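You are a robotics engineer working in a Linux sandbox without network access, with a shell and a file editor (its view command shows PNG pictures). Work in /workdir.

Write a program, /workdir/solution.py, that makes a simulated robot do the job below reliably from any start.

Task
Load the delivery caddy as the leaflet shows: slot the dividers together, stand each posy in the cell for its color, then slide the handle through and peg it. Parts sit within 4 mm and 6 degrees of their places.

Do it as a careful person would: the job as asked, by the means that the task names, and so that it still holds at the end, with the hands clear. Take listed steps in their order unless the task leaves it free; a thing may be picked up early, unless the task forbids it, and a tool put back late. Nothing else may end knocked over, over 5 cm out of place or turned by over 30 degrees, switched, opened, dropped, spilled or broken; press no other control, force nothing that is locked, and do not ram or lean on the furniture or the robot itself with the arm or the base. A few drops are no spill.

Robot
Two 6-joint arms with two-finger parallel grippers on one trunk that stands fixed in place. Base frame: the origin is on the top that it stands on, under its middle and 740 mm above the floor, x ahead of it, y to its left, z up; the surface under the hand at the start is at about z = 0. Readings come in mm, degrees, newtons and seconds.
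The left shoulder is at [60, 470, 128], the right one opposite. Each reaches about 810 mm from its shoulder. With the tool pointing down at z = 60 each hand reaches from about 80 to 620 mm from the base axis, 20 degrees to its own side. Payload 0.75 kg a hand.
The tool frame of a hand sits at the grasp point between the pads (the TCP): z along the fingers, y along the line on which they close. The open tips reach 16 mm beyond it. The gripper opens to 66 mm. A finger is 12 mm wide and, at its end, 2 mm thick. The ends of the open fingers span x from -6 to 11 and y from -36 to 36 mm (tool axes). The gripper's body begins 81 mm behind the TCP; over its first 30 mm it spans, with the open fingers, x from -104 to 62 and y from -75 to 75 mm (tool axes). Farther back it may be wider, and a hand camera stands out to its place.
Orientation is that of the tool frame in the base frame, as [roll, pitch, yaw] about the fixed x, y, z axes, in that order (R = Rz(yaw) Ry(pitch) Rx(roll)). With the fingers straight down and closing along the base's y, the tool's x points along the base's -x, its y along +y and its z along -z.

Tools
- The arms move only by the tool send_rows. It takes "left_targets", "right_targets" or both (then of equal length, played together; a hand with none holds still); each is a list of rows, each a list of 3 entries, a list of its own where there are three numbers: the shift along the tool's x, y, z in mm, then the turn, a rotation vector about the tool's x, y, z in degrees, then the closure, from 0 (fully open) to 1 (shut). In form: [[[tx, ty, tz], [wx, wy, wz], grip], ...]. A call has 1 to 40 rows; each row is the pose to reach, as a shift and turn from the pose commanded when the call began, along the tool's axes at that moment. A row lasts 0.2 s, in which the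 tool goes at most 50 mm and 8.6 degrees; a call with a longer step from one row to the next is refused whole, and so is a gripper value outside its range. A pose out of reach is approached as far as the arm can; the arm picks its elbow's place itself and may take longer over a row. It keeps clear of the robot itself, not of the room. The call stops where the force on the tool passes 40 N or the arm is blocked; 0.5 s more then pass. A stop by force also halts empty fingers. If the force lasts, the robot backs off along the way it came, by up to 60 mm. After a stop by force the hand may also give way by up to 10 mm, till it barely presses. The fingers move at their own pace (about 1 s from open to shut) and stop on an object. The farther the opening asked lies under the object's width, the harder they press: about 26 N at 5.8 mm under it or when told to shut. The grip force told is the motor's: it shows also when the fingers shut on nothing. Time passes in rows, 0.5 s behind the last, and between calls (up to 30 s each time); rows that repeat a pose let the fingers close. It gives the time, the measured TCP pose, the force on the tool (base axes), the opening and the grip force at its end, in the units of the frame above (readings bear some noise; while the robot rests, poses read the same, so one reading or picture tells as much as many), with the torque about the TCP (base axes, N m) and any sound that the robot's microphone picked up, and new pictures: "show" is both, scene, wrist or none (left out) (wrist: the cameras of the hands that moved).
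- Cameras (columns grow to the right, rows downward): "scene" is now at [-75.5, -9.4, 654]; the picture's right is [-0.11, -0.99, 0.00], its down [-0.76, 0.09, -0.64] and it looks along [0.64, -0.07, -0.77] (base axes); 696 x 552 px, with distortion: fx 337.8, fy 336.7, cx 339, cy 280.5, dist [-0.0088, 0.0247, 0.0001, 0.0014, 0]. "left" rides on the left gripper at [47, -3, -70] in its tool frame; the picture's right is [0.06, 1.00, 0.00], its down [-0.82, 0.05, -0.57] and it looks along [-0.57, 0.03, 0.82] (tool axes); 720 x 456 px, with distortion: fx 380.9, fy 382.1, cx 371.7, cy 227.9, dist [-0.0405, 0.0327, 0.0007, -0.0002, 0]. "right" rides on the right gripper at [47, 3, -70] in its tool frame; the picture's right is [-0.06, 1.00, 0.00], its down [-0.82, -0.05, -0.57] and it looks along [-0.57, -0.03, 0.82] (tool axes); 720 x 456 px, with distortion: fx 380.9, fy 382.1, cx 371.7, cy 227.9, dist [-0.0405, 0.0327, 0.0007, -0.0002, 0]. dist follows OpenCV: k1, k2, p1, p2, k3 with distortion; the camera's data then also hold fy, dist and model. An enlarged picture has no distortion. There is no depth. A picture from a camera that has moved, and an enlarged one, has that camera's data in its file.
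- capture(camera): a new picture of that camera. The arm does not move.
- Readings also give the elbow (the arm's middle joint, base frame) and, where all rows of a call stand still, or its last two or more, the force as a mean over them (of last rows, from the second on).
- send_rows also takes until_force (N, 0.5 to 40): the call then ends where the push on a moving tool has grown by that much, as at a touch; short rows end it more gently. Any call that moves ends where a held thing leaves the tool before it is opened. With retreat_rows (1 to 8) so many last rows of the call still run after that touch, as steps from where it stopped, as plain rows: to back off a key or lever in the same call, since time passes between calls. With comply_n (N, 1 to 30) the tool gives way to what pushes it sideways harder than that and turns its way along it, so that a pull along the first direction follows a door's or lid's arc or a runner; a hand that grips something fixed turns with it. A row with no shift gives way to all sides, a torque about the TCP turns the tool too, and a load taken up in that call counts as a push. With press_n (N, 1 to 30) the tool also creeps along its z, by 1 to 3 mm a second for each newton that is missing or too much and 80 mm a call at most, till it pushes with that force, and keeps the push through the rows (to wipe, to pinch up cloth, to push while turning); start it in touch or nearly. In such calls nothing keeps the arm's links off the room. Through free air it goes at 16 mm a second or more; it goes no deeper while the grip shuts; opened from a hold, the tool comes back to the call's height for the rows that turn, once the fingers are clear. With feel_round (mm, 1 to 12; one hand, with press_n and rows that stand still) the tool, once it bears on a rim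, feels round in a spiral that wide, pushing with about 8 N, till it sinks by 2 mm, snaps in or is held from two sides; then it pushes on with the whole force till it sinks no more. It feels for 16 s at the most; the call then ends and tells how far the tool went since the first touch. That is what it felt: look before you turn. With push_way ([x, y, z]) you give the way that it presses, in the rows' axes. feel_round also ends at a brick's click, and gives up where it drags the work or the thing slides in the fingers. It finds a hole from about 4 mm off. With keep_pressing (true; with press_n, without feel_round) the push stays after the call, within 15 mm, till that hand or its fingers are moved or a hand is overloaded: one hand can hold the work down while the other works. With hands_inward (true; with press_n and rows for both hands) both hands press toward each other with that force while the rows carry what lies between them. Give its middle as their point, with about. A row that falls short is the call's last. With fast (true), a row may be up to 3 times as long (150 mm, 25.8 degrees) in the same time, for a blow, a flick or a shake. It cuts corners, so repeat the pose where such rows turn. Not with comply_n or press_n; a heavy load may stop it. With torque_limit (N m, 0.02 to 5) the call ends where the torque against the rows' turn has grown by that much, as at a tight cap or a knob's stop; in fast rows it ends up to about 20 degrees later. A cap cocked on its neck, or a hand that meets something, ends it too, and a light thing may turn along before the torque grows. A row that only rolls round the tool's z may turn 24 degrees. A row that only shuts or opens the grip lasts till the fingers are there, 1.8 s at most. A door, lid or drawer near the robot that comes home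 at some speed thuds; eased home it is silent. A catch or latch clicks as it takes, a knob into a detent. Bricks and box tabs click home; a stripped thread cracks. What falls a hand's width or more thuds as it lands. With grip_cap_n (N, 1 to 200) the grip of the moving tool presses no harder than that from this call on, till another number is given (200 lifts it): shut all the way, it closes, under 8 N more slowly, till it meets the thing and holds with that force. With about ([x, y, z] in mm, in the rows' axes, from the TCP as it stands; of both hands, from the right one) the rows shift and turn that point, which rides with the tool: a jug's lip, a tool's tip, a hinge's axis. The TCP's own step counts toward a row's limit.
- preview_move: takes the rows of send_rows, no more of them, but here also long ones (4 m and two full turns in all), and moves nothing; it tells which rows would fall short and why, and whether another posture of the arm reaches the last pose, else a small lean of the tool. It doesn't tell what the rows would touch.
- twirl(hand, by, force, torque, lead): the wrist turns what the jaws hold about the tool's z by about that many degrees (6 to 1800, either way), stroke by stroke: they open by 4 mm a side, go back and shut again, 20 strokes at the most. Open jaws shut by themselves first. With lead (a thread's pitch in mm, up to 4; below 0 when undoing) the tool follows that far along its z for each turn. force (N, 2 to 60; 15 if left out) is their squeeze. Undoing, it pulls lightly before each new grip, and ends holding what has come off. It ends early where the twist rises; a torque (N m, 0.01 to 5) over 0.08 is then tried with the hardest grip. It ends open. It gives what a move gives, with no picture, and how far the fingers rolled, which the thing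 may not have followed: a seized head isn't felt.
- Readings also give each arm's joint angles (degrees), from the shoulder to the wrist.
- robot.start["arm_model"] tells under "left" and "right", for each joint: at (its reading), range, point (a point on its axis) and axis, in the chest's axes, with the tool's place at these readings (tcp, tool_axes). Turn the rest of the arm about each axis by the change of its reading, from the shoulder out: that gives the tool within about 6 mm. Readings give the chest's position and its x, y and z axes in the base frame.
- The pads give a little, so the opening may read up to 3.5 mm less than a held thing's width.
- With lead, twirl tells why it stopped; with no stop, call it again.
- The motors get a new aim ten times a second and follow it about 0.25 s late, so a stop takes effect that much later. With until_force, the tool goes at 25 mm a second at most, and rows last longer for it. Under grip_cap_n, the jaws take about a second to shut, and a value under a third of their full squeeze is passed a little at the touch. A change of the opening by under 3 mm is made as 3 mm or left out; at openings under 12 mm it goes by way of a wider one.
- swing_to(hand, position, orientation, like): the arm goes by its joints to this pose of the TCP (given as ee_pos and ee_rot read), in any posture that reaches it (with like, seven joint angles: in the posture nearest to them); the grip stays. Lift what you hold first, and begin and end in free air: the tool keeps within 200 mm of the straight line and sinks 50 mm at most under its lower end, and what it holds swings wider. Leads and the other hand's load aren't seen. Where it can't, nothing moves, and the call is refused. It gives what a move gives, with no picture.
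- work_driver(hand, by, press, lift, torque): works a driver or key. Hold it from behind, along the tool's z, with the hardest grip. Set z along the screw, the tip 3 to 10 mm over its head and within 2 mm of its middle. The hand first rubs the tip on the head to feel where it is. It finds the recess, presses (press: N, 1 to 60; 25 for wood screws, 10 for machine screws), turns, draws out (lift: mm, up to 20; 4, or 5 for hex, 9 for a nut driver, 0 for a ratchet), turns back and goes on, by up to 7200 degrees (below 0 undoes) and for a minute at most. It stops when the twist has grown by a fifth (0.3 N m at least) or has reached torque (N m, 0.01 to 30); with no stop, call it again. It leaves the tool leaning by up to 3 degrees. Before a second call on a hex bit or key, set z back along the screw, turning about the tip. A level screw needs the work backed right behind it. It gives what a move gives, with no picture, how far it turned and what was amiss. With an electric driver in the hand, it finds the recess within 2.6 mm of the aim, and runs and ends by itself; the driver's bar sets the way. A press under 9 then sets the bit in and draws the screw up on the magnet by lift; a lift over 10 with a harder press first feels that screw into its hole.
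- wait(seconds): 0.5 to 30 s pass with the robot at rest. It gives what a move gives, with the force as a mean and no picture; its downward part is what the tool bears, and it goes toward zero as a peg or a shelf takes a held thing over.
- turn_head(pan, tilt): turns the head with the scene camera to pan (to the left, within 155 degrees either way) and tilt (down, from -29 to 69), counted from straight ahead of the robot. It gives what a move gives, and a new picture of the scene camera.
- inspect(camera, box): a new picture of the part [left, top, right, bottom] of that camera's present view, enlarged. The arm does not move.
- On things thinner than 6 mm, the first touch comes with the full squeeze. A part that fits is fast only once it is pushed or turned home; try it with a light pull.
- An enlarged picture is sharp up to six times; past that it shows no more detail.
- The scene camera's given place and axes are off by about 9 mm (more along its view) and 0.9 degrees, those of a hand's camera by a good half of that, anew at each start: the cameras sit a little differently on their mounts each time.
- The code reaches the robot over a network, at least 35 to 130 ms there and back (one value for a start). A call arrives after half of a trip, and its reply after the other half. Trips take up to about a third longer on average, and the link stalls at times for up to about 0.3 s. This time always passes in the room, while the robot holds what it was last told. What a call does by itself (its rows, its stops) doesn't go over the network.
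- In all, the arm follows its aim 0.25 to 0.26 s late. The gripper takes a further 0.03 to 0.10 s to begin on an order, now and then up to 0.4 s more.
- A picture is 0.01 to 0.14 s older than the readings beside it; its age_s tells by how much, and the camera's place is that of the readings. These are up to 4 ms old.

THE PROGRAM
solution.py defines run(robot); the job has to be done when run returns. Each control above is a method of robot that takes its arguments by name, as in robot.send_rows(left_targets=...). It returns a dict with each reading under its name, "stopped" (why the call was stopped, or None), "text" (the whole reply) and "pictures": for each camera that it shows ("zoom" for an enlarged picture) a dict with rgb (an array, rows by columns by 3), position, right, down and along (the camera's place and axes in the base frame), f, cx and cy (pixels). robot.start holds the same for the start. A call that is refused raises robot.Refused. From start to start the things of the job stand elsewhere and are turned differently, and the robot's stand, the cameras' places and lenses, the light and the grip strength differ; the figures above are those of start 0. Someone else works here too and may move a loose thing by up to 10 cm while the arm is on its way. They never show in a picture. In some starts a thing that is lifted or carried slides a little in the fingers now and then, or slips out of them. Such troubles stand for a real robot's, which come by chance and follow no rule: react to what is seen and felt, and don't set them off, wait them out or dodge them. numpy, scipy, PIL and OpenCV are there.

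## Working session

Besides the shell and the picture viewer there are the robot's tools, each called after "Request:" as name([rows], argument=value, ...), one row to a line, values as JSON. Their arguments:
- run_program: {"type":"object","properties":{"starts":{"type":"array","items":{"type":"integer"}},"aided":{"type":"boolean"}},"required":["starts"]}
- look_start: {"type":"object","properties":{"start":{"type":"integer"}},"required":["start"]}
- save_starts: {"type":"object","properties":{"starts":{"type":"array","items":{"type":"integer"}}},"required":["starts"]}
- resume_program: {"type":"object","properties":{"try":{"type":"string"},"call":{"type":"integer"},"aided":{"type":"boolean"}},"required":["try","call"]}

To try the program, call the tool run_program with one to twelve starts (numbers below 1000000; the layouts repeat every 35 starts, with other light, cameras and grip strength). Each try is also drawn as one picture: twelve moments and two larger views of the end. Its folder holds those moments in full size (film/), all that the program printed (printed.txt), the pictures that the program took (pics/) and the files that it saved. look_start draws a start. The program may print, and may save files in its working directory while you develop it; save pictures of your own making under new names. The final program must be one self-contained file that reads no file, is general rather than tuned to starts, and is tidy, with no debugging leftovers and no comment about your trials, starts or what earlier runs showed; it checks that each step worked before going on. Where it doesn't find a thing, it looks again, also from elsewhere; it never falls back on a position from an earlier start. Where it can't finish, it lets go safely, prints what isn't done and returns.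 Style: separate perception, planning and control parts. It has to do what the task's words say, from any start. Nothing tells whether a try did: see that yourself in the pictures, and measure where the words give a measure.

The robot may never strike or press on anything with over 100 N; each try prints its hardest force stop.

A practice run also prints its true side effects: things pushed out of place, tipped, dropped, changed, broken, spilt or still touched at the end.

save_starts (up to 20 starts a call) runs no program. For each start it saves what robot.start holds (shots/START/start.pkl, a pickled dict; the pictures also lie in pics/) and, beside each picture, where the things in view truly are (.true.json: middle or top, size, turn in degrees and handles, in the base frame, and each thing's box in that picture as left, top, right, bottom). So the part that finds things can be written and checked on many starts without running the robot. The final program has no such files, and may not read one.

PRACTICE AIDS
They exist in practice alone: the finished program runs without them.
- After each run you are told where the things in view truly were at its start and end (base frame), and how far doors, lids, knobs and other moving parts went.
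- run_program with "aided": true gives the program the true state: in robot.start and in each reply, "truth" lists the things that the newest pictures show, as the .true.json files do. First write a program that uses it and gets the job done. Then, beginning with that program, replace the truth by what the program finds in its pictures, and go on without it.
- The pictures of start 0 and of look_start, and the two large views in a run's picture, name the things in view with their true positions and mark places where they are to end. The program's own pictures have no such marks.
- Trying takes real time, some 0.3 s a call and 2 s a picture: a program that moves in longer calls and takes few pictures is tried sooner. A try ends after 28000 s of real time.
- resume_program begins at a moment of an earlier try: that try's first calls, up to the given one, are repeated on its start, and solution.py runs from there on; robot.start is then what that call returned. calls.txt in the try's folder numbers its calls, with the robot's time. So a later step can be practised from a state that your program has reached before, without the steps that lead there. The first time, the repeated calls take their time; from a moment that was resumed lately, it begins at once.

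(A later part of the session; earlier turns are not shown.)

```bash
cd /workdir/dev && ls src && wc -l src/* && cat src/a_geometry.py src/b_kit.py src/c_robot.py
```

```text
a_geometry.py
b_kit.py
c_robot.py
d_vision.py
e_calib.py
f_detect.py
f_find.py
f_scene.py
g_plan.py
h_control.py
i_job.py
   208 src/a_geometry.py
   127 src/b_kit.py
   135 src/c_robot.py
   214 src/d_vision.py
    47 src/e_calib.py
    66 src/f_detect.py
   124 src/f_find.py
   159 src/f_scene.py
   362 src/g_plan.py
   232 src/h_control.py
   289 src/i_job.py
  1963 total
"""Loads the delivery caddy: dividers, posies, handle bar and pegs, in the leaflet's order.

Lengths are in mm and angles in degrees. Poses are 4x4 matrices in the world frame, which is the
base frame as the scene camera sees it, levelled so that the table is at z = 0.
"""
import itertools
from collections import namedtuple
from contextlib import suppress

import cv2
import numpy as np
from numpy.linalg import inv, norm
from scipy.ndimage import distance_transform_edt, map_coordinates
from scipy.optimize import least_squares
from scipy.sparse.csgraph import dijkstra
from scipy.spatial import ConvexHull
from scipy.spatial.transform import Rotation

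# ======================================================================================
# Geometry
# ======================================================================================
X, Y, Z = np.eye(3)
HANDS = ("left", "right")


class Setback(Exception):
    """A step did not go as planned; the scene has to be looked at again."""


def unit(v):
    v = np.asarray(v, float)
    return v / (norm(v, axis=-1, keepdims=True) + 1e-12)


def shift(*offset):
    pose = np.eye(4)
    pose[:3, 3] = np.ravel(offset)
    return pose


def turn(vector):
    pose = np.eye(4)
    pose[:3, :3] = cv2.Rodrigues(np.radians(np.asarray(vector, float)))[0]
    return pose


def turn_of(pose):
    return Rotation.from_matrix(pose[..., :3, :3]).as_rotvec(degrees=True)


def twist(six):
    """The pose for a shift (first three numbers) and a rotation vector (last three)."""
    return shift(six[:3]) @ turn(six[3:])


def twist_of(pose):
    return np.concatenate([pose[..., :3, 3], turn_of(pose)], axis=-1)


def apply(pose, points):
    """The points moved by a pose, or by each of many poses."""
    offset = pose[:3, 3] if pose.ndim == 2 else pose[..., None, :3, 3]
    return np.asarray(points, float) @ np.swapaxes(pose[..., :3, :3], -1, -2) + offset


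def flat_pose(x, y, yaw=0.0, z=0.0):
    return shift(x, y, z) @ turn(Z * yaw)


def heading(v):
    return np.degrees(np.arctan2(v[1], v[0]))


def angle_between(a, b):
    return np.degrees(np.arccos(np.clip(unit(a) @ unit(b), -1, 1)))


def between(a, b, fractions):
    """Poses on the straight way from pose a to pose b."""
    way, spin = b[:3, 3] - a[:3, 3], turn_of(inv(a) @ b)
    return np.array([shift(way * f) @ a @ turn(spin * f) for f in fractions])


def prism(polygon, axis, low, high):
    """Corners of a polygon that is drawn out along an axis."""
    return np.vstack([np.insert(np.array(polygon, float), axis, v, 1) for v in (low, high)])


def cuboid(x0, x1, y0, y1, z0, z1):
    return prism([(x0, y0), (x1, y0), (x1, y1), (x0, y1)], 2, z0, z1)


def prism_edges(corners):
    n = len(corners) // 2
    rims = [(corners[k + i], corners[k + (i + 1) % n]) for k in (0, n) for i in range(n)]
    return rims + [(corners[i], corners[i + n]) for i in range(n)]


def mirrored(half):
    """A polygon from its half with positive first coordinates."""
    return list(half) + [(-a, b) for a, b in reversed(half)]


def circle(radius, z, n=24):
    a = np.arange(n) * 2 * np.pi / n
    return np.c_[radius * np.cos(a), radius * np.sin(a), np.full(n, float(z))]


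def ring_edges(points):
    return list(zip(points, np.roll(points, 1, axis=0)))


class Shape:
    """A rigid model: edges for the cameras, convex pieces that hide what is behind them, and
    blocks (while it stands) and balls (x, y, z, radius; while it moves) for keeping clear."""

    def __init__(self, edges, pieces, blocks=(), balls=(), spacing=3.0):
        self.edges = np.array(edges, float)
        points, tangents = [np.zeros((0, 3))], [np.zeros((0, 3))]
        for a, b in self.edges:
            n = max(1, int(norm(b - a) / spacing))
            points.append(a + np.outer((np.arange(n) + 0.5) / n, b - a))
            tangents.append(np.tile(unit(b - a), (n, 1)))
        self.points, self.tangents = np.vstack(points), np.vstack(tangents)
        self.pieces = pieces
        self.corners = np.vstack(pieces)
        self.planes = [np.unique(ConvexHull(p).equations.round(4), axis=0) for p in pieces]
        self.blocks, self.balls = np.array(blocks, float), np.array(balls, float)
        reach = self.blocks[:, 3:6] + self.blocks[:, 6:7] * [1, 1, 0] + self.blocks[:, 7:]
        self.low, self.high = (self.blocks[:, :3] - reach).min(0), (self.blocks[:, :3] + reach).max(0)

    def distance(self, points):
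        """How far points of its own frame are from the shape; negative inside."""
        def join(a, b):
            return np.hypot(np.maximum(a, 0), np.maximum(b, 0)) + np.minimum(np.maximum(a, b), 0)
        x, y, z = np.moveaxis(np.abs(points[:, None] - self.blocks[:, :3]) - self.blocks[:, 3:6], -1, 0)
        return (join(join(x, y) - self.blocks[:, 6], z) - self.blocks[:, 7]).min(1)

    def edges_from(self, eye):
        return self.points, self.tangents

    def hides(self, points, eye, grown=-0.15):
        """Which points are hidden from the eye; all in the shape's own frame."""
        hidden = np.zeros(len(points), bool)
        for planes in self.planes:
            height = points @ planes[:, :3].T + planes[:, 3] - grown
            slope = (eye - points) @ planes[:, :3].T
            slope[np.abs(slope) < 1e-9] = 1e-9
            crossing = -height / slope
            enters = np.where(slope < 0, crossing, 0).max(1).clip(0, None)
            leaves = np.where(slope > 0, crossing, 1).min(1).clip(None, 1)
            hidden |= enters < leaves
        return hidden


class TurnedShape(Shape):
    """A shape that is round about its z axis. Its contour and the profiles of its pieces are lists
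    of (radius, z). The cameras see its outline, and the rims at the sharp corners of its contour."""

    def __init__(self, contour, sharp, profiles, blocks, balls, spacing):
        pieces = [np.vstack([circle(r, z, 16) for r, z in profile]) for profile in profiles]
        super().__init__([], pieces, blocks, balls)
        self.contour, self.sharp, self.spacing = contour, sharp, spacing

    def edges_from(self, eye):
        points, tangents, spans = [], [], []
        for (r0, z0), (r1, z1) in zip(self.contour, self.contour[1:]):
            cosine = (r0 + (r1 - r0) / (z1 - z0 + 1e-9) * (eye[2] - z0)) / (norm(eye[:2]) + 1e-9)
            spans.append(np.arccos(np.clip(cosine, -1, 1)))     # how far round this flank faces the eye
            for a in (spans[-1], -spans[-1]) if abs(cosine) < 1 else ():
                out = np.array([np.cos(a), np.sin(a), 0])
                start, way = r0 * out + z0 * Z, (r1 - r0) * out + (z1 - z0) * Z
                n = max(1, int(norm(way) / self.spacing))
                points.append(start + np.outer((np.arange(n) + 0.5) / n, way))
                tangents.append(np.tile(unit(way), (n, 1)))
        for (r, z), below, above in zip(self.contour[1:], spans, spans[1:]):
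            rim = circle(r, z, int(6.3 * r / self.spacing))
            around = np.abs(np.arctan2(rim[:, 1], rim[:, 0])).clip(1e-6, 3.14)
            points.append(rim[((around < below) != (around < above)) | ((r, z) in self.sharp)])
            tangents.append(np.cross(Z, points[-1]) / r)
        toward = turn(Z * heading(eye))
        return apply(toward, np.vstack(points)), apply(toward, np.vstack(tangents))


def block(*limits):
    """Middle, half sizes, and by how much it is rounded out sideways and all round."""
    low, high = np.array(limits[::2], float), np.array(limits[1::2], float)
    return np.r_[(low + high) / 2, np.abs(high - low) / 2, 0, 0]


def drum(radius, z0, z1):
    return np.r_[block(0, 0, 0, 0, z0, z1)[:6], radius, 0]


def globe(radius, z):
    return np.r_[block(0, 0, 0, 0, z, z)[:7], radius]


def fill(limits, radius, spacing):
    """Balls in a cuboid, the outer ones touching its faces."""
    spans = [sorted(limits[i:i + 2]) for i in (0, 2, 4)]
    ticks = [np.linspace(a + radius, b - radius, int(np.ceil((b - a - 2 * radius) / spacing)) + 1)
             if b - a > 2 * radius else [(a + b) / 2] for a, b in spans]
    return [(*centre, radius) for centre in itertools.product(*ticks)]


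def boxy_shape(boxes, balls=()):
    return Shape([], [cuboid(*b) for b in boxes], [block(*b) for b in boxes], balls)


# ======================================================================================
# The kit. The caddy's frame has x along it to the robot's right and y across it, away.
# ======================================================================================
FLOOR = 10.0                    # top of the caddy's floor
RIM = 57.0                      # top of its long walls
POST_INNER, POST_OUTER, POST_TOP = 126.0, 136.0, 174.0
PITCH = 63.0                    # from one short divider to the next
ROW = 31.5                      # from the long divider to the middle of a cell
HANDLE_HEIGHT = 152.0
DIVIDER_HEIGHT = 44.0
BAR_HALF, PEG_HOLE = 168.0, 146.0
SHANK = 26.0
POSY_HEIGHT = 124.0


def caddy_shape():
    edges, pieces, blocks = [], [cuboid(-136, 136, -70, 70, 0, FLOOR)], [block(-136, 136, -70, 70, 0, FLOOR)]
    outline = [(70, 2), (70, RIM), (20, 77), (20, 168), (14, POST_TOP)]
    eye = 9.75
    low, high = HANDLE_HEIGHT - eye, HANDLE_HEIGHT + eye
    for s in (1, -1):
        a, b = s * POST_INNER, s * POST_OUTER
        edges += prism_edges(prism(mirrored(outline), 0, a, b)) + prism_edges(cuboid(a, b, -eye, eye, low, high))
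        pieces += [prism(mirrored(outline[:3]), 0, a, b), prism(mirrored([(20, high)] + outline[3:]), 0, a, b),
                   cuboid(a, b, -20, 20, 50, low), cuboid(a, b, eye, 20, 50, 168), cuboid(a, b, -eye, -20, 50, 168),
                   cuboid(-136, 136, s * 62, s * 70, 0, RIM - 0.5)]
        edges += [((-126, s * y, z), (126, s * y, z)) for y, z in ((70, 2), (70, RIM - 0.5), (62, RIM - 0.5), (62, FLOOR))]
        edges += [((a, -62, FLOOR), (a, 62, FLOOR))] + [((a, y, FLOOR), (a, y, RIM)) for y in (62, -62)]
        blocks += [block(a, b, -20, 20, 0, POST_TOP), block(a, b, -70, 70, 0, 66), block(a, b, -45, 45, 0, 77),
                   block(-136, 136, s * 62, s * 70, 0, RIM)]
    return Shape(edges, pieces, blocks)


def divider_shape(half, notches, up):
    """Its frame is in the middle of the lower edge, x along it. Notches open upward or downward."""
    notched = [(x + dx, z) for x in notches
               for dx, z in ((-4.6, 44), (-2.6, 40), (-2.6, 22), (2.6, 22), (2.6, 40), (4.6, 44))]
    outline = [(x, z if up else 44 - z) for x, z in [(half, 0), (-half, 0), (-half, 44)] + notched + [(half, 44)]]
    cuts = [-half - 2.6] + list(notches) + [half + 2.6]
    pieces = [cuboid(a + 2.6, b - 2.6, -2, 2, 0, 44) for a, b in zip(cuts, cuts[1:])]
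    pieces.append(cuboid(-half, half, -2, 2, 0 if up else 44, 22))
    balls = [(x, 0, z, 2) for x in np.linspace(2 - half, half - 2, int(half / 6)) for z in (2, 22, 42)]
    return Shape(prism_edges(prism(outline, 1, -2, 2)), pieces, [block(-half, half, -2, 2, 0, 44)], balls, 2.0)


def bar_shape():
    """Its frame is in its middle, x along it, z along the peg holes."""
    body, tips = (prism(mirrored([(r, -r), (r, r)]), 0, -x, x) for r, x in ((9, BAR_HALF - 9), (6, BAR_HALF)))
    edges = prism_edges(body)[8:] + prism_edges(tips)[:8] + list(zip(body, tips))
    for x, z in itertools.product((PEG_HOLE, -PEG_HOLE), (9, -9)):
        edges += ring_edges(circle(5.3, z) + x * X)
    balls = [(x, y, z, 3) for x in np.linspace(-165, 165, 25) for y in (6, -6) for z in (6, -6)]
    return Shape(edges, [np.vstack([body, tips])], [block(-BAR_HALF, BAR_HALF, -9, 9, -9, 9)], balls)


def peg_shape():
    """Its frame is under the head; the shank points along -z."""
    head, shank = [(8, 0), (8, 20)], [(2, -SHANK), (4, 6 - SHANK), (4, 0)]
    return TurnedShape([(0, -SHANK), *shank, *head, (0, 20)], head, [head, shank],
                       [drum(8, 0, 20), drum(4, -SHANK, 0)],
                       [(0, 0, 12, 8), (0, 0, 8, 8), (0, 0, -6, 4), (0, 0, -14, 4), (0, 0, -22, 4)], 1.0)


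def posy_shape():
    """Its frame is under the vase."""
    body, neck = [(24, 0), (26, 2), (26, 43), (14, 60)], [(14, 60), (14, 75)]
    lip, rose = [(14, 75), (16, 80)], [(14, 80), (21, 100), (22, 114), (15, POSY_HEIGHT)]
    balls = [(0, 0, 27, 26), (0, 0, 66, 16), (0, 0, 103, 21)] + [(*p, 8) for z in (8, 37) for p in circle(18, z, 10)]
    return TurnedShape([(0, 0), *body, *lip, (0, 80)], lip[1:], [body, neck, lip, rose],
                       [drum(26, 0, 46), drum(19, 0, 54), drum(16, 0, 88), globe(21, 104)], balls, 2.0)


def rack_shape():
    """Its frame is on the table under its middle, x along the grooves."""
    rails = [(38.6, 49.5), (2.6, 33.4), (-33.4, -2.6), (-49.5, -38.6)]
    boxes = [(-135, 135, a, b, 6, 16) for a, b in rails] + [(-135, 135, -49.5, 49.5, 0, 6)]
    pieces = [cuboid(*box) for box in boxes]
    return Shape([e for p in pieces for e in prism_edges(p)], pieces, [block(*box) for box in boxes], spacing=5.0)


def peg_block_shape():
    body = cuboid(-45, 45, -17, 17, 0, 34)
    holes = [edge for x in (24, -24) for edge in ring_edges(circle(5, 34, 12) + x * X)]
    return Shape(prism_edges(body) + holes, [body], [block(-45, 45, -17, 17, 0, 34)])


SHAPES = {"caddy": caddy_shape(), "long divider": divider_shape(125.5, (-PITCH, 0, PITCH), True),
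          "short divider": divider_shape(61.5, (0,), False), "bar": bar_shape(), "peg": peg_shape(),
          "posy": posy_shape(), "rack": rack_shape(), "peg block": peg_block_shape()}
PACKING = [("long divider", shift(0, 36, 6))] + [("short divider", shift(x, y, 6)) for x, y in ((-75, 0), (75, 0), (0, -36))]

BACK_ROW = ("yellow", "pink", "white", "purple")        # from left to right, as on the leaflet
FRONT_ROW = ("pink", "white", "purple", "yellow")

Step = namedtuple("Step", "name kind colour seat")
HANDLE = Step("the handle", "bar", None, shift(0, 0, HANDLE_HEIGHT))
STEPS = (
    [Step("the long divider", "long divider", None, shift(0, 0, FLOOR))]
    + [Step(f"the {name} short divider", "short divider", None, flat_pose(x, 0, 90, FLOOR))
       for name, x in (("right", PITCH), ("middle", 0), ("left", -PITCH))]
    + [Step(f"the {colours[i]} posy of the {name} row", "posy", colours[i], shift((i - 1.5) * PITCH, y, FLOOR))
       for name, colours, y in (("back", BACK_ROW, ROW), ("front", FRONT_ROW, -ROW)) for i in (0, 1, 3, 2)]
    + [HANDLE]
    + [Step(f"the {name} peg", "peg", None, shift(x, 0, HANDLE_HEIGHT + 8.3))
       for name, x in (("left", -PEG_HOLE), ("right", PEG_HOLE))])


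class Thing:
    """Something on the table or in a hand, with the pose in which it was last seen, if any."""

    def __init__(self, kind, pose=None, colour=None, shape=None, carrier=None, seat=None):
        self.kind, self.pose, self.colour = kind, pose, colour
        self.shape = shape or SHAPES[kind]
        self.carrier, self.seat = carrier, seat     # the rack or caddy that it sits in, and its pose there

    @property
    def position(self):
        return self.pose[:3, 3]

    @property
    def corners(self):
        return apply(self.pose, self.shape.corners)

    def __str__(self):
        return f"{self.colour} {self.kind}" if self.colour else self.kind


# ======================================================================================
# The robot's model
# ======================================================================================
UPPER_ARM, FOREARM, HAND = np.array([59.55, 0.0, 300.0]), 300.0, 199.74
FULL_OPENING = 66.0
PAD_X = 2.5                     # the middle of the pads along the tool's x


def finger_shape(side):
    """Its frame is the tool's, shifted by half the opening. Sections: z, x from, x to, y from, y to."""
    sections = np.array([(16, -3, 8, 0, 2), (-42, -24, 23.5, 5.5, 26), (-55, -28, 28, 6.3, 27.5), (-72, -22, 22, 6.5, 27.5)])
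    corners = [[(x, side * y, z) for x in (x0, x1) for y in (y0, y1)] for z, x0, x1, y0, y1 in sections]
    balls, blocks = [], []
    for z in (15, 11, 6, 0, -8, -17, -27, -38, -49, -60):
        x0, x1, y0, y1 = (np.interp(-z, -sections[:, 0], column) for column in sections.T[1:])
        radius = (y1 - y0) / 2
        balls += [(x, side * (y0 + radius), z, radius) for x in np.linspace(x0 + 0.7 * radius, x1 - 0.7 * radius, 3)]
        blocks.append(block(x0, x1, side * y0, side * y1, z - 11, z + 1))
    return Shape([], [np.array(a + b) for a, b in zip(corners, corners[1:])], blocks, balls)


def hand_shape():
    rail, camera, housing = (-23, 27, -75, 75, -104, -73), (20, 62, -11, 11, -94, -70), (-106, -56, -22, 22, -135, -90)
    neck, wrist = (-58, 20, -19, 19, -135, -100), (-28, 28, -28, 28, -215, -135)
    bracket = (-39, -20, -19, 19, -104, -79)
    balls = (fill(rail, 12, 26) + fill(camera, 12, 20) + fill(housing, 15, 22) + fill(bracket, 13, 20)
             + fill(neck, 22, 36) + fill(wrist, 33, 30))
    return boxy_shape([rail, camera, housing, neck, wrist, bracket], balls)


FINGERS = {side: finger_shape(side) for side in (1, -1)}
HAND_BODY = hand_shape()
FOREARM_BODY = boxy_shape([(-26, 26, -50, 50, -25, 70), (-22, 22, -22, 22, 0, 230), (-30, 30, -32, 32, 200, 320)],
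                          fill((0, 0, 0, 0, 60, 330), 38, 45))
UPPER_ARM_BODY = boxy_shape([(-22, 22, -50, 50, -25, 80), (-16, 16, -24, 24, 0, 300), (-22, 80, -48, 48, 250, 325)])
ARM_FOOT = Shape([], [np.vstack([circle(r, z, 16) for z in (0, top)]) for r, top in ((122, 14), (82, 90))],
                 [drum(118, 0, 14), drum(80, 0, 90), drum(60, 0, 260)])
CAMERA_POLE = Shape([], [np.vstack([circle(56, 0), circle(56, 12)]), cuboid(-150, 34, -32, 32, 0, 60)],
                    [drum(54, 0, 12), block(-60, 34, -32, 32, 0, 60), block(-200, 22, -24, 24, 0, 700)])


def rotations(axis, degrees):
    c, s = np.cos(np.radians(degrees)), np.sin(np.radians(degrees))
    i, j = (axis + 1) % 3, (axis + 2) % 3
    r = np.zeros(np.shape(degrees) + (4, 4)) + np.eye(4)
    r[..., i, i], r[..., j, j], r[..., i, j], r[..., j, i] = c, c, -s, s
    return r


def pointing(yaw=0.0, lean=0.0):
    """Fingers down with the hand's camera looking toward yaw; a lean swings the tips that way."""
    return rotations(2, yaw) @ rotations(1, -np.asarray(lean)) @ np.diag([-1.0, 1, -1, 1])


def hand_parts(tool, opening):
    fingers = [Thing("finger", tool @ shift(0, side * opening / 2, 0), shape=FINGERS[side]) for side in FINGERS]
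    return fingers + [Thing("hand", tool, shape=HAND_BODY)]


class ArmModel:
    """Kinematics of one arm, with what its camera has shown about the errors of the readings.
    Joint angles and poses may come singly or in arrays."""

    SPREAD = np.array([1, 0.5, 0.5, 2.5, 2.5, 1.5, 4, 4, 9, 1, 1, 1, 18, 14, 6, 0.6, 0.6, 1.2])

    def __init__(self, hand, camera_in_tool):
        self.side = 1 if hand == "left" else -1
        self.shoulder = np.array([60.0, 470.0 * self.side, 128.0])
        self.parked = shift(self.shoulder + (150, 0, 180)) @ pointing()
        self.nominal_camera = camera_in_tool
        self.set_errors(np.zeros(18))

    def set_errors(self, errors):
        """Six joint offsets, then the twists of the camera's mount and of the arm's base."""
        self.errors = errors
        self.camera = self.nominal_camera @ twist(errors[6:12])
        self.base = shift(300, 0, 0) @ twist(errors[12:]) @ shift(-300, 0, 0)

    def chain(self, q):
        """Poses of the upper arm, the forearm and the tool as the robot itself reckons them."""
        q = np.moveaxis(np.asarray(q, float), -1, 0)
        upper = shift(self.shoulder) @ rotations(2, -self.side * q[0]) @ rotations(1, q[1])
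        fore = upper @ shift(UPPER_ARM) @ rotations(1, q[2])
        wrist = rotations(2, -self.side * q[3]) @ rotations(1, q[4]) @ rotations(2, -self.side * q[5])
        return upper, fore, fore @ shift(FOREARM * Z) @ wrist @ shift(HAND * Z)

    def solve(self, tool):
        """Joint angles for tool poses as the robot reckons them; NaN where out of reach."""
        w = tool[..., :3, 3] - tool[..., :3, 2] * HAND - self.shoulder
        upper, crank = norm(UPPER_ARM), np.arctan2(UPPER_ARM[0], UPPER_ARM[2])
        cosine = ((w ** 2).sum(-1) - upper ** 2 - FOREARM ** 2) / (2 * upper * FOREARM)
        bend = np.where(np.abs(cosine) <= 1, np.arccos(np.clip(cosine, -1, 1)), np.nan)
        waist = np.degrees(np.arctan2(w[..., 1], w[..., 0]))
        lift = np.degrees(np.arctan2(norm(w[..., :2], axis=-1), w[..., 2]) - crank
                          - np.arctan2(FOREARM * np.sin(bend), upper + FOREARM * cosine))
        bend = np.degrees(bend + crank)
        m = np.swapaxes(rotations(2, waist) @ rotations(1, lift + bend), -1, -2) @ tool
        roll, spin = np.arctan2(m[..., 1, 2], m[..., 0, 2]), np.arctan2(m[..., 2, 1], -m[..., 2, 0])
        pitch = np.arccos(np.clip(m[..., 2, 2], -1, 1))
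        return np.stack([-self.side * waist, lift, bend, *np.degrees([-self.side * roll, pitch, -self.side * spin])], -1)

    def tool(self, q):
        """Where the tool truly is at these joint readings."""
        return self.base @ self.chain(q + self.errors[:6])[2]

    def joints(self, pose):
        """The joint readings at which the tool truly is at the pose."""
        return self.solve(inv(self.base) @ pose) - self.errors[:6]

    def joints_of_picture(self, told_camera):
        return self.solve(told_camera @ inv(self.nominal_camera))

    def parts(self, q, opening):
        """Fingers, hand, forearm and upper arm, each as a thing."""
        upper, fore, tool = (self.base @ link for link in self.chain(q + self.errors[:6]))
        return hand_parts(tool, opening) + [Thing("forearm", fore, shape=FOREARM_BODY),
                                            Thing("upper arm", upper, shape=UPPER_ARM_BODY)]

    def foot(self):
        return Thing("foot", self.base @ shift(self.shoulder * [1, 1, 0]), shape=ARM_FOOT)

    def friction(self, q):
        """Middle and half width of the band of (command - reading) in which each joint rests."""
        _, fore, tool = self.chain(q)
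        out = rotations(2, -self.side * np.asarray(q)[..., 0])[..., :3, 0]
        masses = fore[..., :3, 3], (tool @ [0, 0, -HAND, 1])[..., :3], (tool @ [0, 0, 95 - HAND, 1])[..., :3]
        e, w, g = (((p - self.shoulder) * out).sum(-1) / 100 for p in masses)
        shoulder_load, elbow_load = 0.87 * e + 0.48 * w + 0.74 * g, 0.48 * (w - e) + 0.74 * (g - e)
        middle, half = np.zeros(np.shape(q)), np.ones(np.shape(q)) * [0.17, 0.48, 0.17, 0.16, 0.21, 0.12]
        middle[..., 1], middle[..., 2] = -0.2 - 0.16 * shoulder_load, -0.125 * elbow_load
        half[..., 1] += 0.097 * np.abs(shoulder_load)
        half[..., 2] += 0.092 * np.abs(elbow_load)
        return middle, half
```

```bash
cd /workdir/dev && cat src/d_vision.py src/e_calib.py
```

```text
# ======================================================================================
# Perception: pictures, and fitting a shape's edges to them
# ======================================================================================
def told_pose(picture):
    u, _, vt = np.linalg.svd(np.array([picture["right"], picture["down"], picture["along"]]).T)
    pose = shift(picture["position"])
    pose[:3, :3] = u @ vt
    return pose


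class View:
    """A picture with its lens and the true pose of its camera."""

    DIRECTIONS = 8

    def __init__(self, picture, pose):
        self.rgb, self.pose, self.told = np.asarray(picture["rgb"]), pose, told_pose(picture)
        self.size = np.array(self.rgb.shape[1::-1])
        self.focal = np.array([picture["f"], picture.get("fy", picture["f"])])
        self.centre = np.array([picture["cx"], picture["cy"]]) - 0.5
        self.dist = np.array(picture.get("dist", np.zeros(5)), float)
        self.log = cv2.GaussianBlur(np.log(self.rgb.astype(np.float32) + 12), (0, 0), 0.8)
        self.blind = np.zeros(self.rgb.shape[:2], np.uint8)
        self._distances = None

    @property
    def eye(self):
        return self.pose[:3, 3]

    def depth(self, points):
        return (points - self.eye) @ self.pose[:3, 2]

    def project(self, points):
        local = (np.asarray(points, float) - self.eye) @ self.pose[:3, :3]
        x, y = np.moveaxis(local[..., :2] / np.maximum(local[..., 2:], 2), -1, 0)
        r = np.minimum(x * x + y * y, 3)
        k1, k2, p1, p2, k3 = self.dist
        gain = 1 + r * (k1 + r * (k2 + r * k3)) + 2 * p1 * np.clip(y, -2, 2) + 2 * p2 * np.clip(x, -2, 2)
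        return np.stack([x * gain + p2 * r, y * gain + p1 * r], -1) * self.focal + self.centre

    def rays(self, pixels):
        seen = (np.asarray(pixels, float).reshape(-1, 1, 2) - self.centre) / self.focal
        straight = cv2.undistortPoints(seen, np.eye(3), self.dist)[:, 0]
        return unit(np.c_[straight, np.ones(len(straight))]) @ self.pose[:3, :3].T

    def on_level(self, pixels, z):
        rays = self.rays(pixels)
        return self.eye + rays * ((z - self.eye[2]) / np.minimum(rays[:, 2:], -1e-3))

    def at(self, image, pixels):
        u, v = np.moveaxis(np.clip(np.rint(pixels), 0, self.size - 1).astype(int), -1, 0)
        return image[v, u]

    def shows(self, points, others=()):
        """Which points are in the picture, and hidden neither by the robot nor by other things."""
        pixels = self.project(points)
        shown = (self.depth(points) > 15) & ((pixels > 3) & (pixels < self.size - 4)).all(-1)
        shown &= self.at(self.blind, pixels) == 0
        for other in others:
            corners = other.corners
            near = shown.copy()
            if self.depth(corners).min() > 15:
                box = self.project(corners)
                near &= ((pixels > box.min(0) - 15) & (pixels < box.max(0) + 15)).all(-1)
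            if near.any():
                back = inv(other.pose)
                shown[near] = ~other.shape.hides(apply(back, points[near]), apply(back, self.eye), grown=0.4)
        return shown

    def cover(self, corners, rim, mask):
        """Marks in the mask what a convex piece hides, and a rim of pixels round it."""
        depth = self.depth(corners) - 12
        ahead = depth > 0
        if ahead.any():
            cuts = [a + (b - a) * da / (da - db) for a, da in zip(corners[ahead], depth[ahead])
                    for b, db in zip(corners[~ahead], depth[~ahead])]
            corners = np.vstack([corners[ahead]] + cuts)
            hull = cv2.convexHull(np.clip(self.project(corners), -9000, 9000).astype(np.int32))
            cv2.fillConvexPoly(mask, hull, 1)
            cv2.polylines(mask, [hull], True, 1, max(1, int(2 * rim)))

    def edge_distances(self):
        """For each direction, how far every pixel is from an edge that faces about that way."""
        if self._distances is None:
            smooth = cv2.GaussianBlur(self.log, (0, 0), 0.8)
            gx, gy = cv2.Sobel(smooth, -1, 1, 0), cv2.Sobel(smooth, -1, 0, 1)
            edges = cv2.Canny((gx * 125).astype(np.int16), (gy * 125).astype(np.int16), 14, 26, L2gradient=True) > 0
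            doubled = np.arctan2(2 * (gx * gy).sum(2), (gx * gx - gy * gy).sum(2))
            self._distances = np.array([
                cv2.distanceTransform((~(edges & (np.cos(doubled - a) > 0.75))).astype(np.uint8), cv2.DIST_L2, 3)
                for a in np.arange(self.DIRECTIONS, dtype=np.float32) * 2 * np.pi / self.DIRECTIONS])
        return self._distances

    def edge_support(self, pixels, normals, tolerance):
        """From 0 to 1: how near each pixel is to an edge with that normal."""
        direction = np.rint(np.arctan2(normals[..., 1], normals[..., 0]) / np.pi * self.DIRECTIONS).astype(int)
        u, v = np.moveaxis(np.clip(np.rint(pixels), 0, self.size - 1).astype(int), -1, 0)
        return np.maximum(0, 1 - np.minimum(self.edge_distances()[direction % self.DIRECTIONS, v, u], 999) / tolerance)

    def nearest_edges(self, pixels, normals, span):
        """Offset along each normal to the likeliest edge within the span, and that edge's weight."""
        steps = np.arange(-span - 2, span + 3)
        profile = 0
        for aside in (-1.5, 0, 1.5):
            xy = ((pixels + aside * normals[:, ::-1] * [-1, 1])[:, None] + steps[:, None] * normals[:, None])
            profile = profile + cv2.remap(self.log, xy.astype(np.float32), None, cv2.INTER_LINEAR,
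                                          borderMode=cv2.BORDER_REPLICATE) / 3
        slope = norm(profile[:, 2:] - profile[:, :-2], axis=2) / 2
        mid, steps = slope[:, 1:-1], steps[2:-2]
        peaks = (mid >= slope[:, :-2]) & (mid >= slope[:, 2:]) & (mid > 0.022)
        score = peaks * np.minimum(mid, 0.12) * np.exp(-0.5 * (steps / (0.6 * span)) ** 2)
        i, j = np.arange(len(score)), score.argmax(1)
        a, b, c = slope[i, j], slope[i, j + 1], slope[i, j + 2]
        offset = steps[j] + np.clip(0.5 * (a - c) / np.minimum(a - 2 * b + c, -1e-9), -1, 1)
        return offset, (score[i, j] > 0) * np.minimum(b / 0.08, 1)


class Outline:
    """The edge points of a shape that a view shows, and how they move with a twist about a pivot."""

    def __init__(self, view, shape, pose, pivot, others):
        eye = apply(inv(pose), view.eye)
        points, tangents = shape.edges_from(eye)
        facing = ~shape.hides(points, eye)
        points, tangents = apply(pose, points[facing]), tangents[facing] @ pose[:3, :3].T
        shown = view.shows(points, others)
        self.view, self.share = view, shown.mean() if len(shown) else 0.0
        self.points, tangents = points[shown], tangents[shown]
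        self.pixels = view.project(self.points)
        self.normals = unit(view.project(self.points + 0.1 * tangents) - self.pixels)[:, ::-1] * [-1, 1]
        axes, arms = pivot[:3, :3].T, self.points - pivot[:3, 3]
        motions = list(axes) + [np.radians(np.cross(axis, arms)) for axis in axes]
        self.motion = np.stack([view.project(self.points + 0.01 * m) - self.pixels for m in motions], -1) / 0.01


class Fit:
    """A pose found in pictures: the share of shown edge points that lie on edges, their number,
    the share of the outline in sight, and the information on a twist about the pivot."""

    def __init__(self, pose, quality=0.0, count=0, share=0.0, information=None):
        self.pose, self.quality, self.count, self.share, self.information = pose, quality, count, share, information

    @property
    def merit(self):
        return self.quality * self.count / (self.count + 10)

    def good(self, quality=0.6, count=30):
        return self.quality >= quality and self.count >= count


def likely_twists(outlines, spread, how_many=3):
    """A coarse-to-fine random search for the twists that bring the outlines onto edges."""
    random = np.random.default_rng(0)
    picks = [(o, slice(None, None, max(1, len(o.pixels) * len(outlines) // 220))) for o in outlines]
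    motion = np.vstack([o.motion[pick] for o, pick in picks])
    effect = np.einsum("nij,nik->jk", motion, motion) / len(motion)
    step = 1.3 * np.sqrt(np.diag(effect) @ spread ** 2)
    best = np.zeros((1, 6))
    for level in itertools.count():
        scatter = np.linalg.cholesky(inv(np.diag((1.3 * spread) ** -2.0) + (level > 0) * 2 * effect / step ** 2))
        tried = np.vstack([best, best[random.integers(len(best), size=1200)] + random.normal(size=(1200, 6)) @ scatter.T])
        tolerance = max(2.5, 0.6 * step)
        score = sum(o.view.edge_support(o.pixels[pick] + np.tensordot(tried, o.motion[pick], (1, 2)),
                                        o.normals[pick], tolerance).sum(1) for o, pick in picks) / len(motion)
        tried = tried[np.argsort(0.004 * ((tried / spread) ** 2).sum(1) - score)[:200]]
        best = []
        while len(tried) and len(best) < 6:
            best.append(tried[0])
            apart = tried - tried[0]
            tried = tried[((apart @ effect) * apart).sum(1) > max(3.0, 0.3 * step) ** 2]
        best = np.array(best)
        if step < 3.5:
            return best[:how_many]
        step *= 0.55


def refine(views, shape, pose, spread, pivot, others, offset, spans=(5, 4, 3, 2)):
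    """Robust Gauss-Newton steps from the pose twisted by the offset."""
    carried, prior = inv(pivot) @ pose, np.diag(spread ** -2.0)
    for span in spans:
        moved = pivot @ twist(offset)
        outlines = [o for o in (Outline(v, shape, moved @ carried, moved, others) for v in views) if len(o.pixels)]
        if not outlines:
            return Fit(pose)
        found = [o.view.nearest_edges(o.pixels, o.normals, span) for o in outlines]
        gap, strength = (np.concatenate(part) for part in zip(*found))
        slopes = np.vstack([np.einsum("ni,nij->nj", o.normals, o.motion) for o in outlines])
        change = np.zeros(6)
        for _ in range(5):
            weight = 0.3 * strength / (1 + ((gap - slopes @ change) / (0.35 * span)) ** 2) ** 2
            information = slopes.T @ (slopes * weight[:, None])
            change = np.linalg.solve(information + prior, slopes.T @ (weight * gap) - prior @ offset)
        offset = twist_of(twist(offset) @ twist(change))
    on_edge = (strength > 0) & (np.abs(gap - slopes @ change) < 1.3)
    return Fit(pivot @ twist(offset) @ carried, on_edge.mean(), int(on_edge.sum()),
               max(o.share for o in outlines), information + prior)


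def locate(views, shape, pose, spread, others=(), pivot=None):
    """Finds the shape near the pose. The spread is that of a twist about the pivot, which unless
    given has the world's axes and lies at the shape's origin."""
    spread = np.maximum(np.array(spread, float), 1e-3)
    pivot = shift(pose[:3, 3]) if pivot is None else pivot
    outlines = [o for o in (Outline(v, shape, pose, pivot, others) for v in views) if len(o.pixels) > 8]
    if not outlines:
        return Fit(pose)
    fits = [refine(views, shape, pose, spread, pivot, others, t) for t in likely_twists(outlines, spread)]

    def rating(fit):
        away = twist_of(inv(pivot) @ fit.pose @ inv(pose) @ pivot) / spread
        return fit.merit - 0.004 * away @ away
    return max(fits, key=rating)


# ======================================================================================
# Perception: where the cameras and the hands truly are
# ======================================================================================
def camera_from_caddy(view, caddy, spread, others=()):
    """Finds the view's camera from the caddy; the fit's pose is that of the camera."""
    fit = locate([view], caddy.shape, caddy.pose, spread, others, pivot=view.pose)
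    fit.pose = caddy.pose @ inv(fit.pose) @ view.pose
    return fit


class Calibration:
    """Collects true poses of a hand's camera and solves for the errors of the arm's readings."""

    MODEL_NOISE = np.array([0.25, 0.25, 0.3, 0.05, 0.05, 0.05])

    def __init__(self, model):
        self.model, self.sightings = model, []
        self.model.set_errors(np.zeros(len(ArmModel.SPREAD)))
        self.covariance = np.diag(ArmModel.SPREAD ** 2)

    def add(self, view, fit):
        whitener = np.linalg.cholesky(inv(inv(fit.information) + np.diag(self.MODEL_NOISE ** 2))).T
        self.sightings.append((self.model.joints_of_picture(view.told), fit.pose, whitener))
        solution = least_squares(self.residuals, self.model.errors, x_scale=ArmModel.SPREAD)
        self.model.set_errors(solution.x)
        self.covariance = inv(solution.jac.T @ solution.jac)

    def misfits(self):
        joints, seen, whiteners = (np.array(column) for column in zip(*self.sightings))
        return np.einsum("nij,nj->ni", whiteners, twist_of(inv(seen) @ self.model.tool(joints) @ self.model.camera))

    def residuals(self, errors):
        self.model.set_errors(errors)
        misfits = self.misfits()
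        return np.r_[errors / ArmModel.SPREAD, (misfits / (1 + (misfits ** 2).sum(1, keepdims=True) / 25) ** 0.35).ravel()]

    def doubt(self, q):
        """The spread of the camera's twist that is still to be expected at these joint readings."""
        errors = self.model.errors
        back, variance = inv(self.model.tool(q) @ self.model.camera), 0
        for change in np.linalg.cholesky(self.covariance).T:
            self.model.set_errors(errors + change)
            variance = variance + twist_of(back @ self.model.tool(q) @ self.model.camera) ** 2
        self.model.set_errors(errors)
        return np.sqrt(variance)
```

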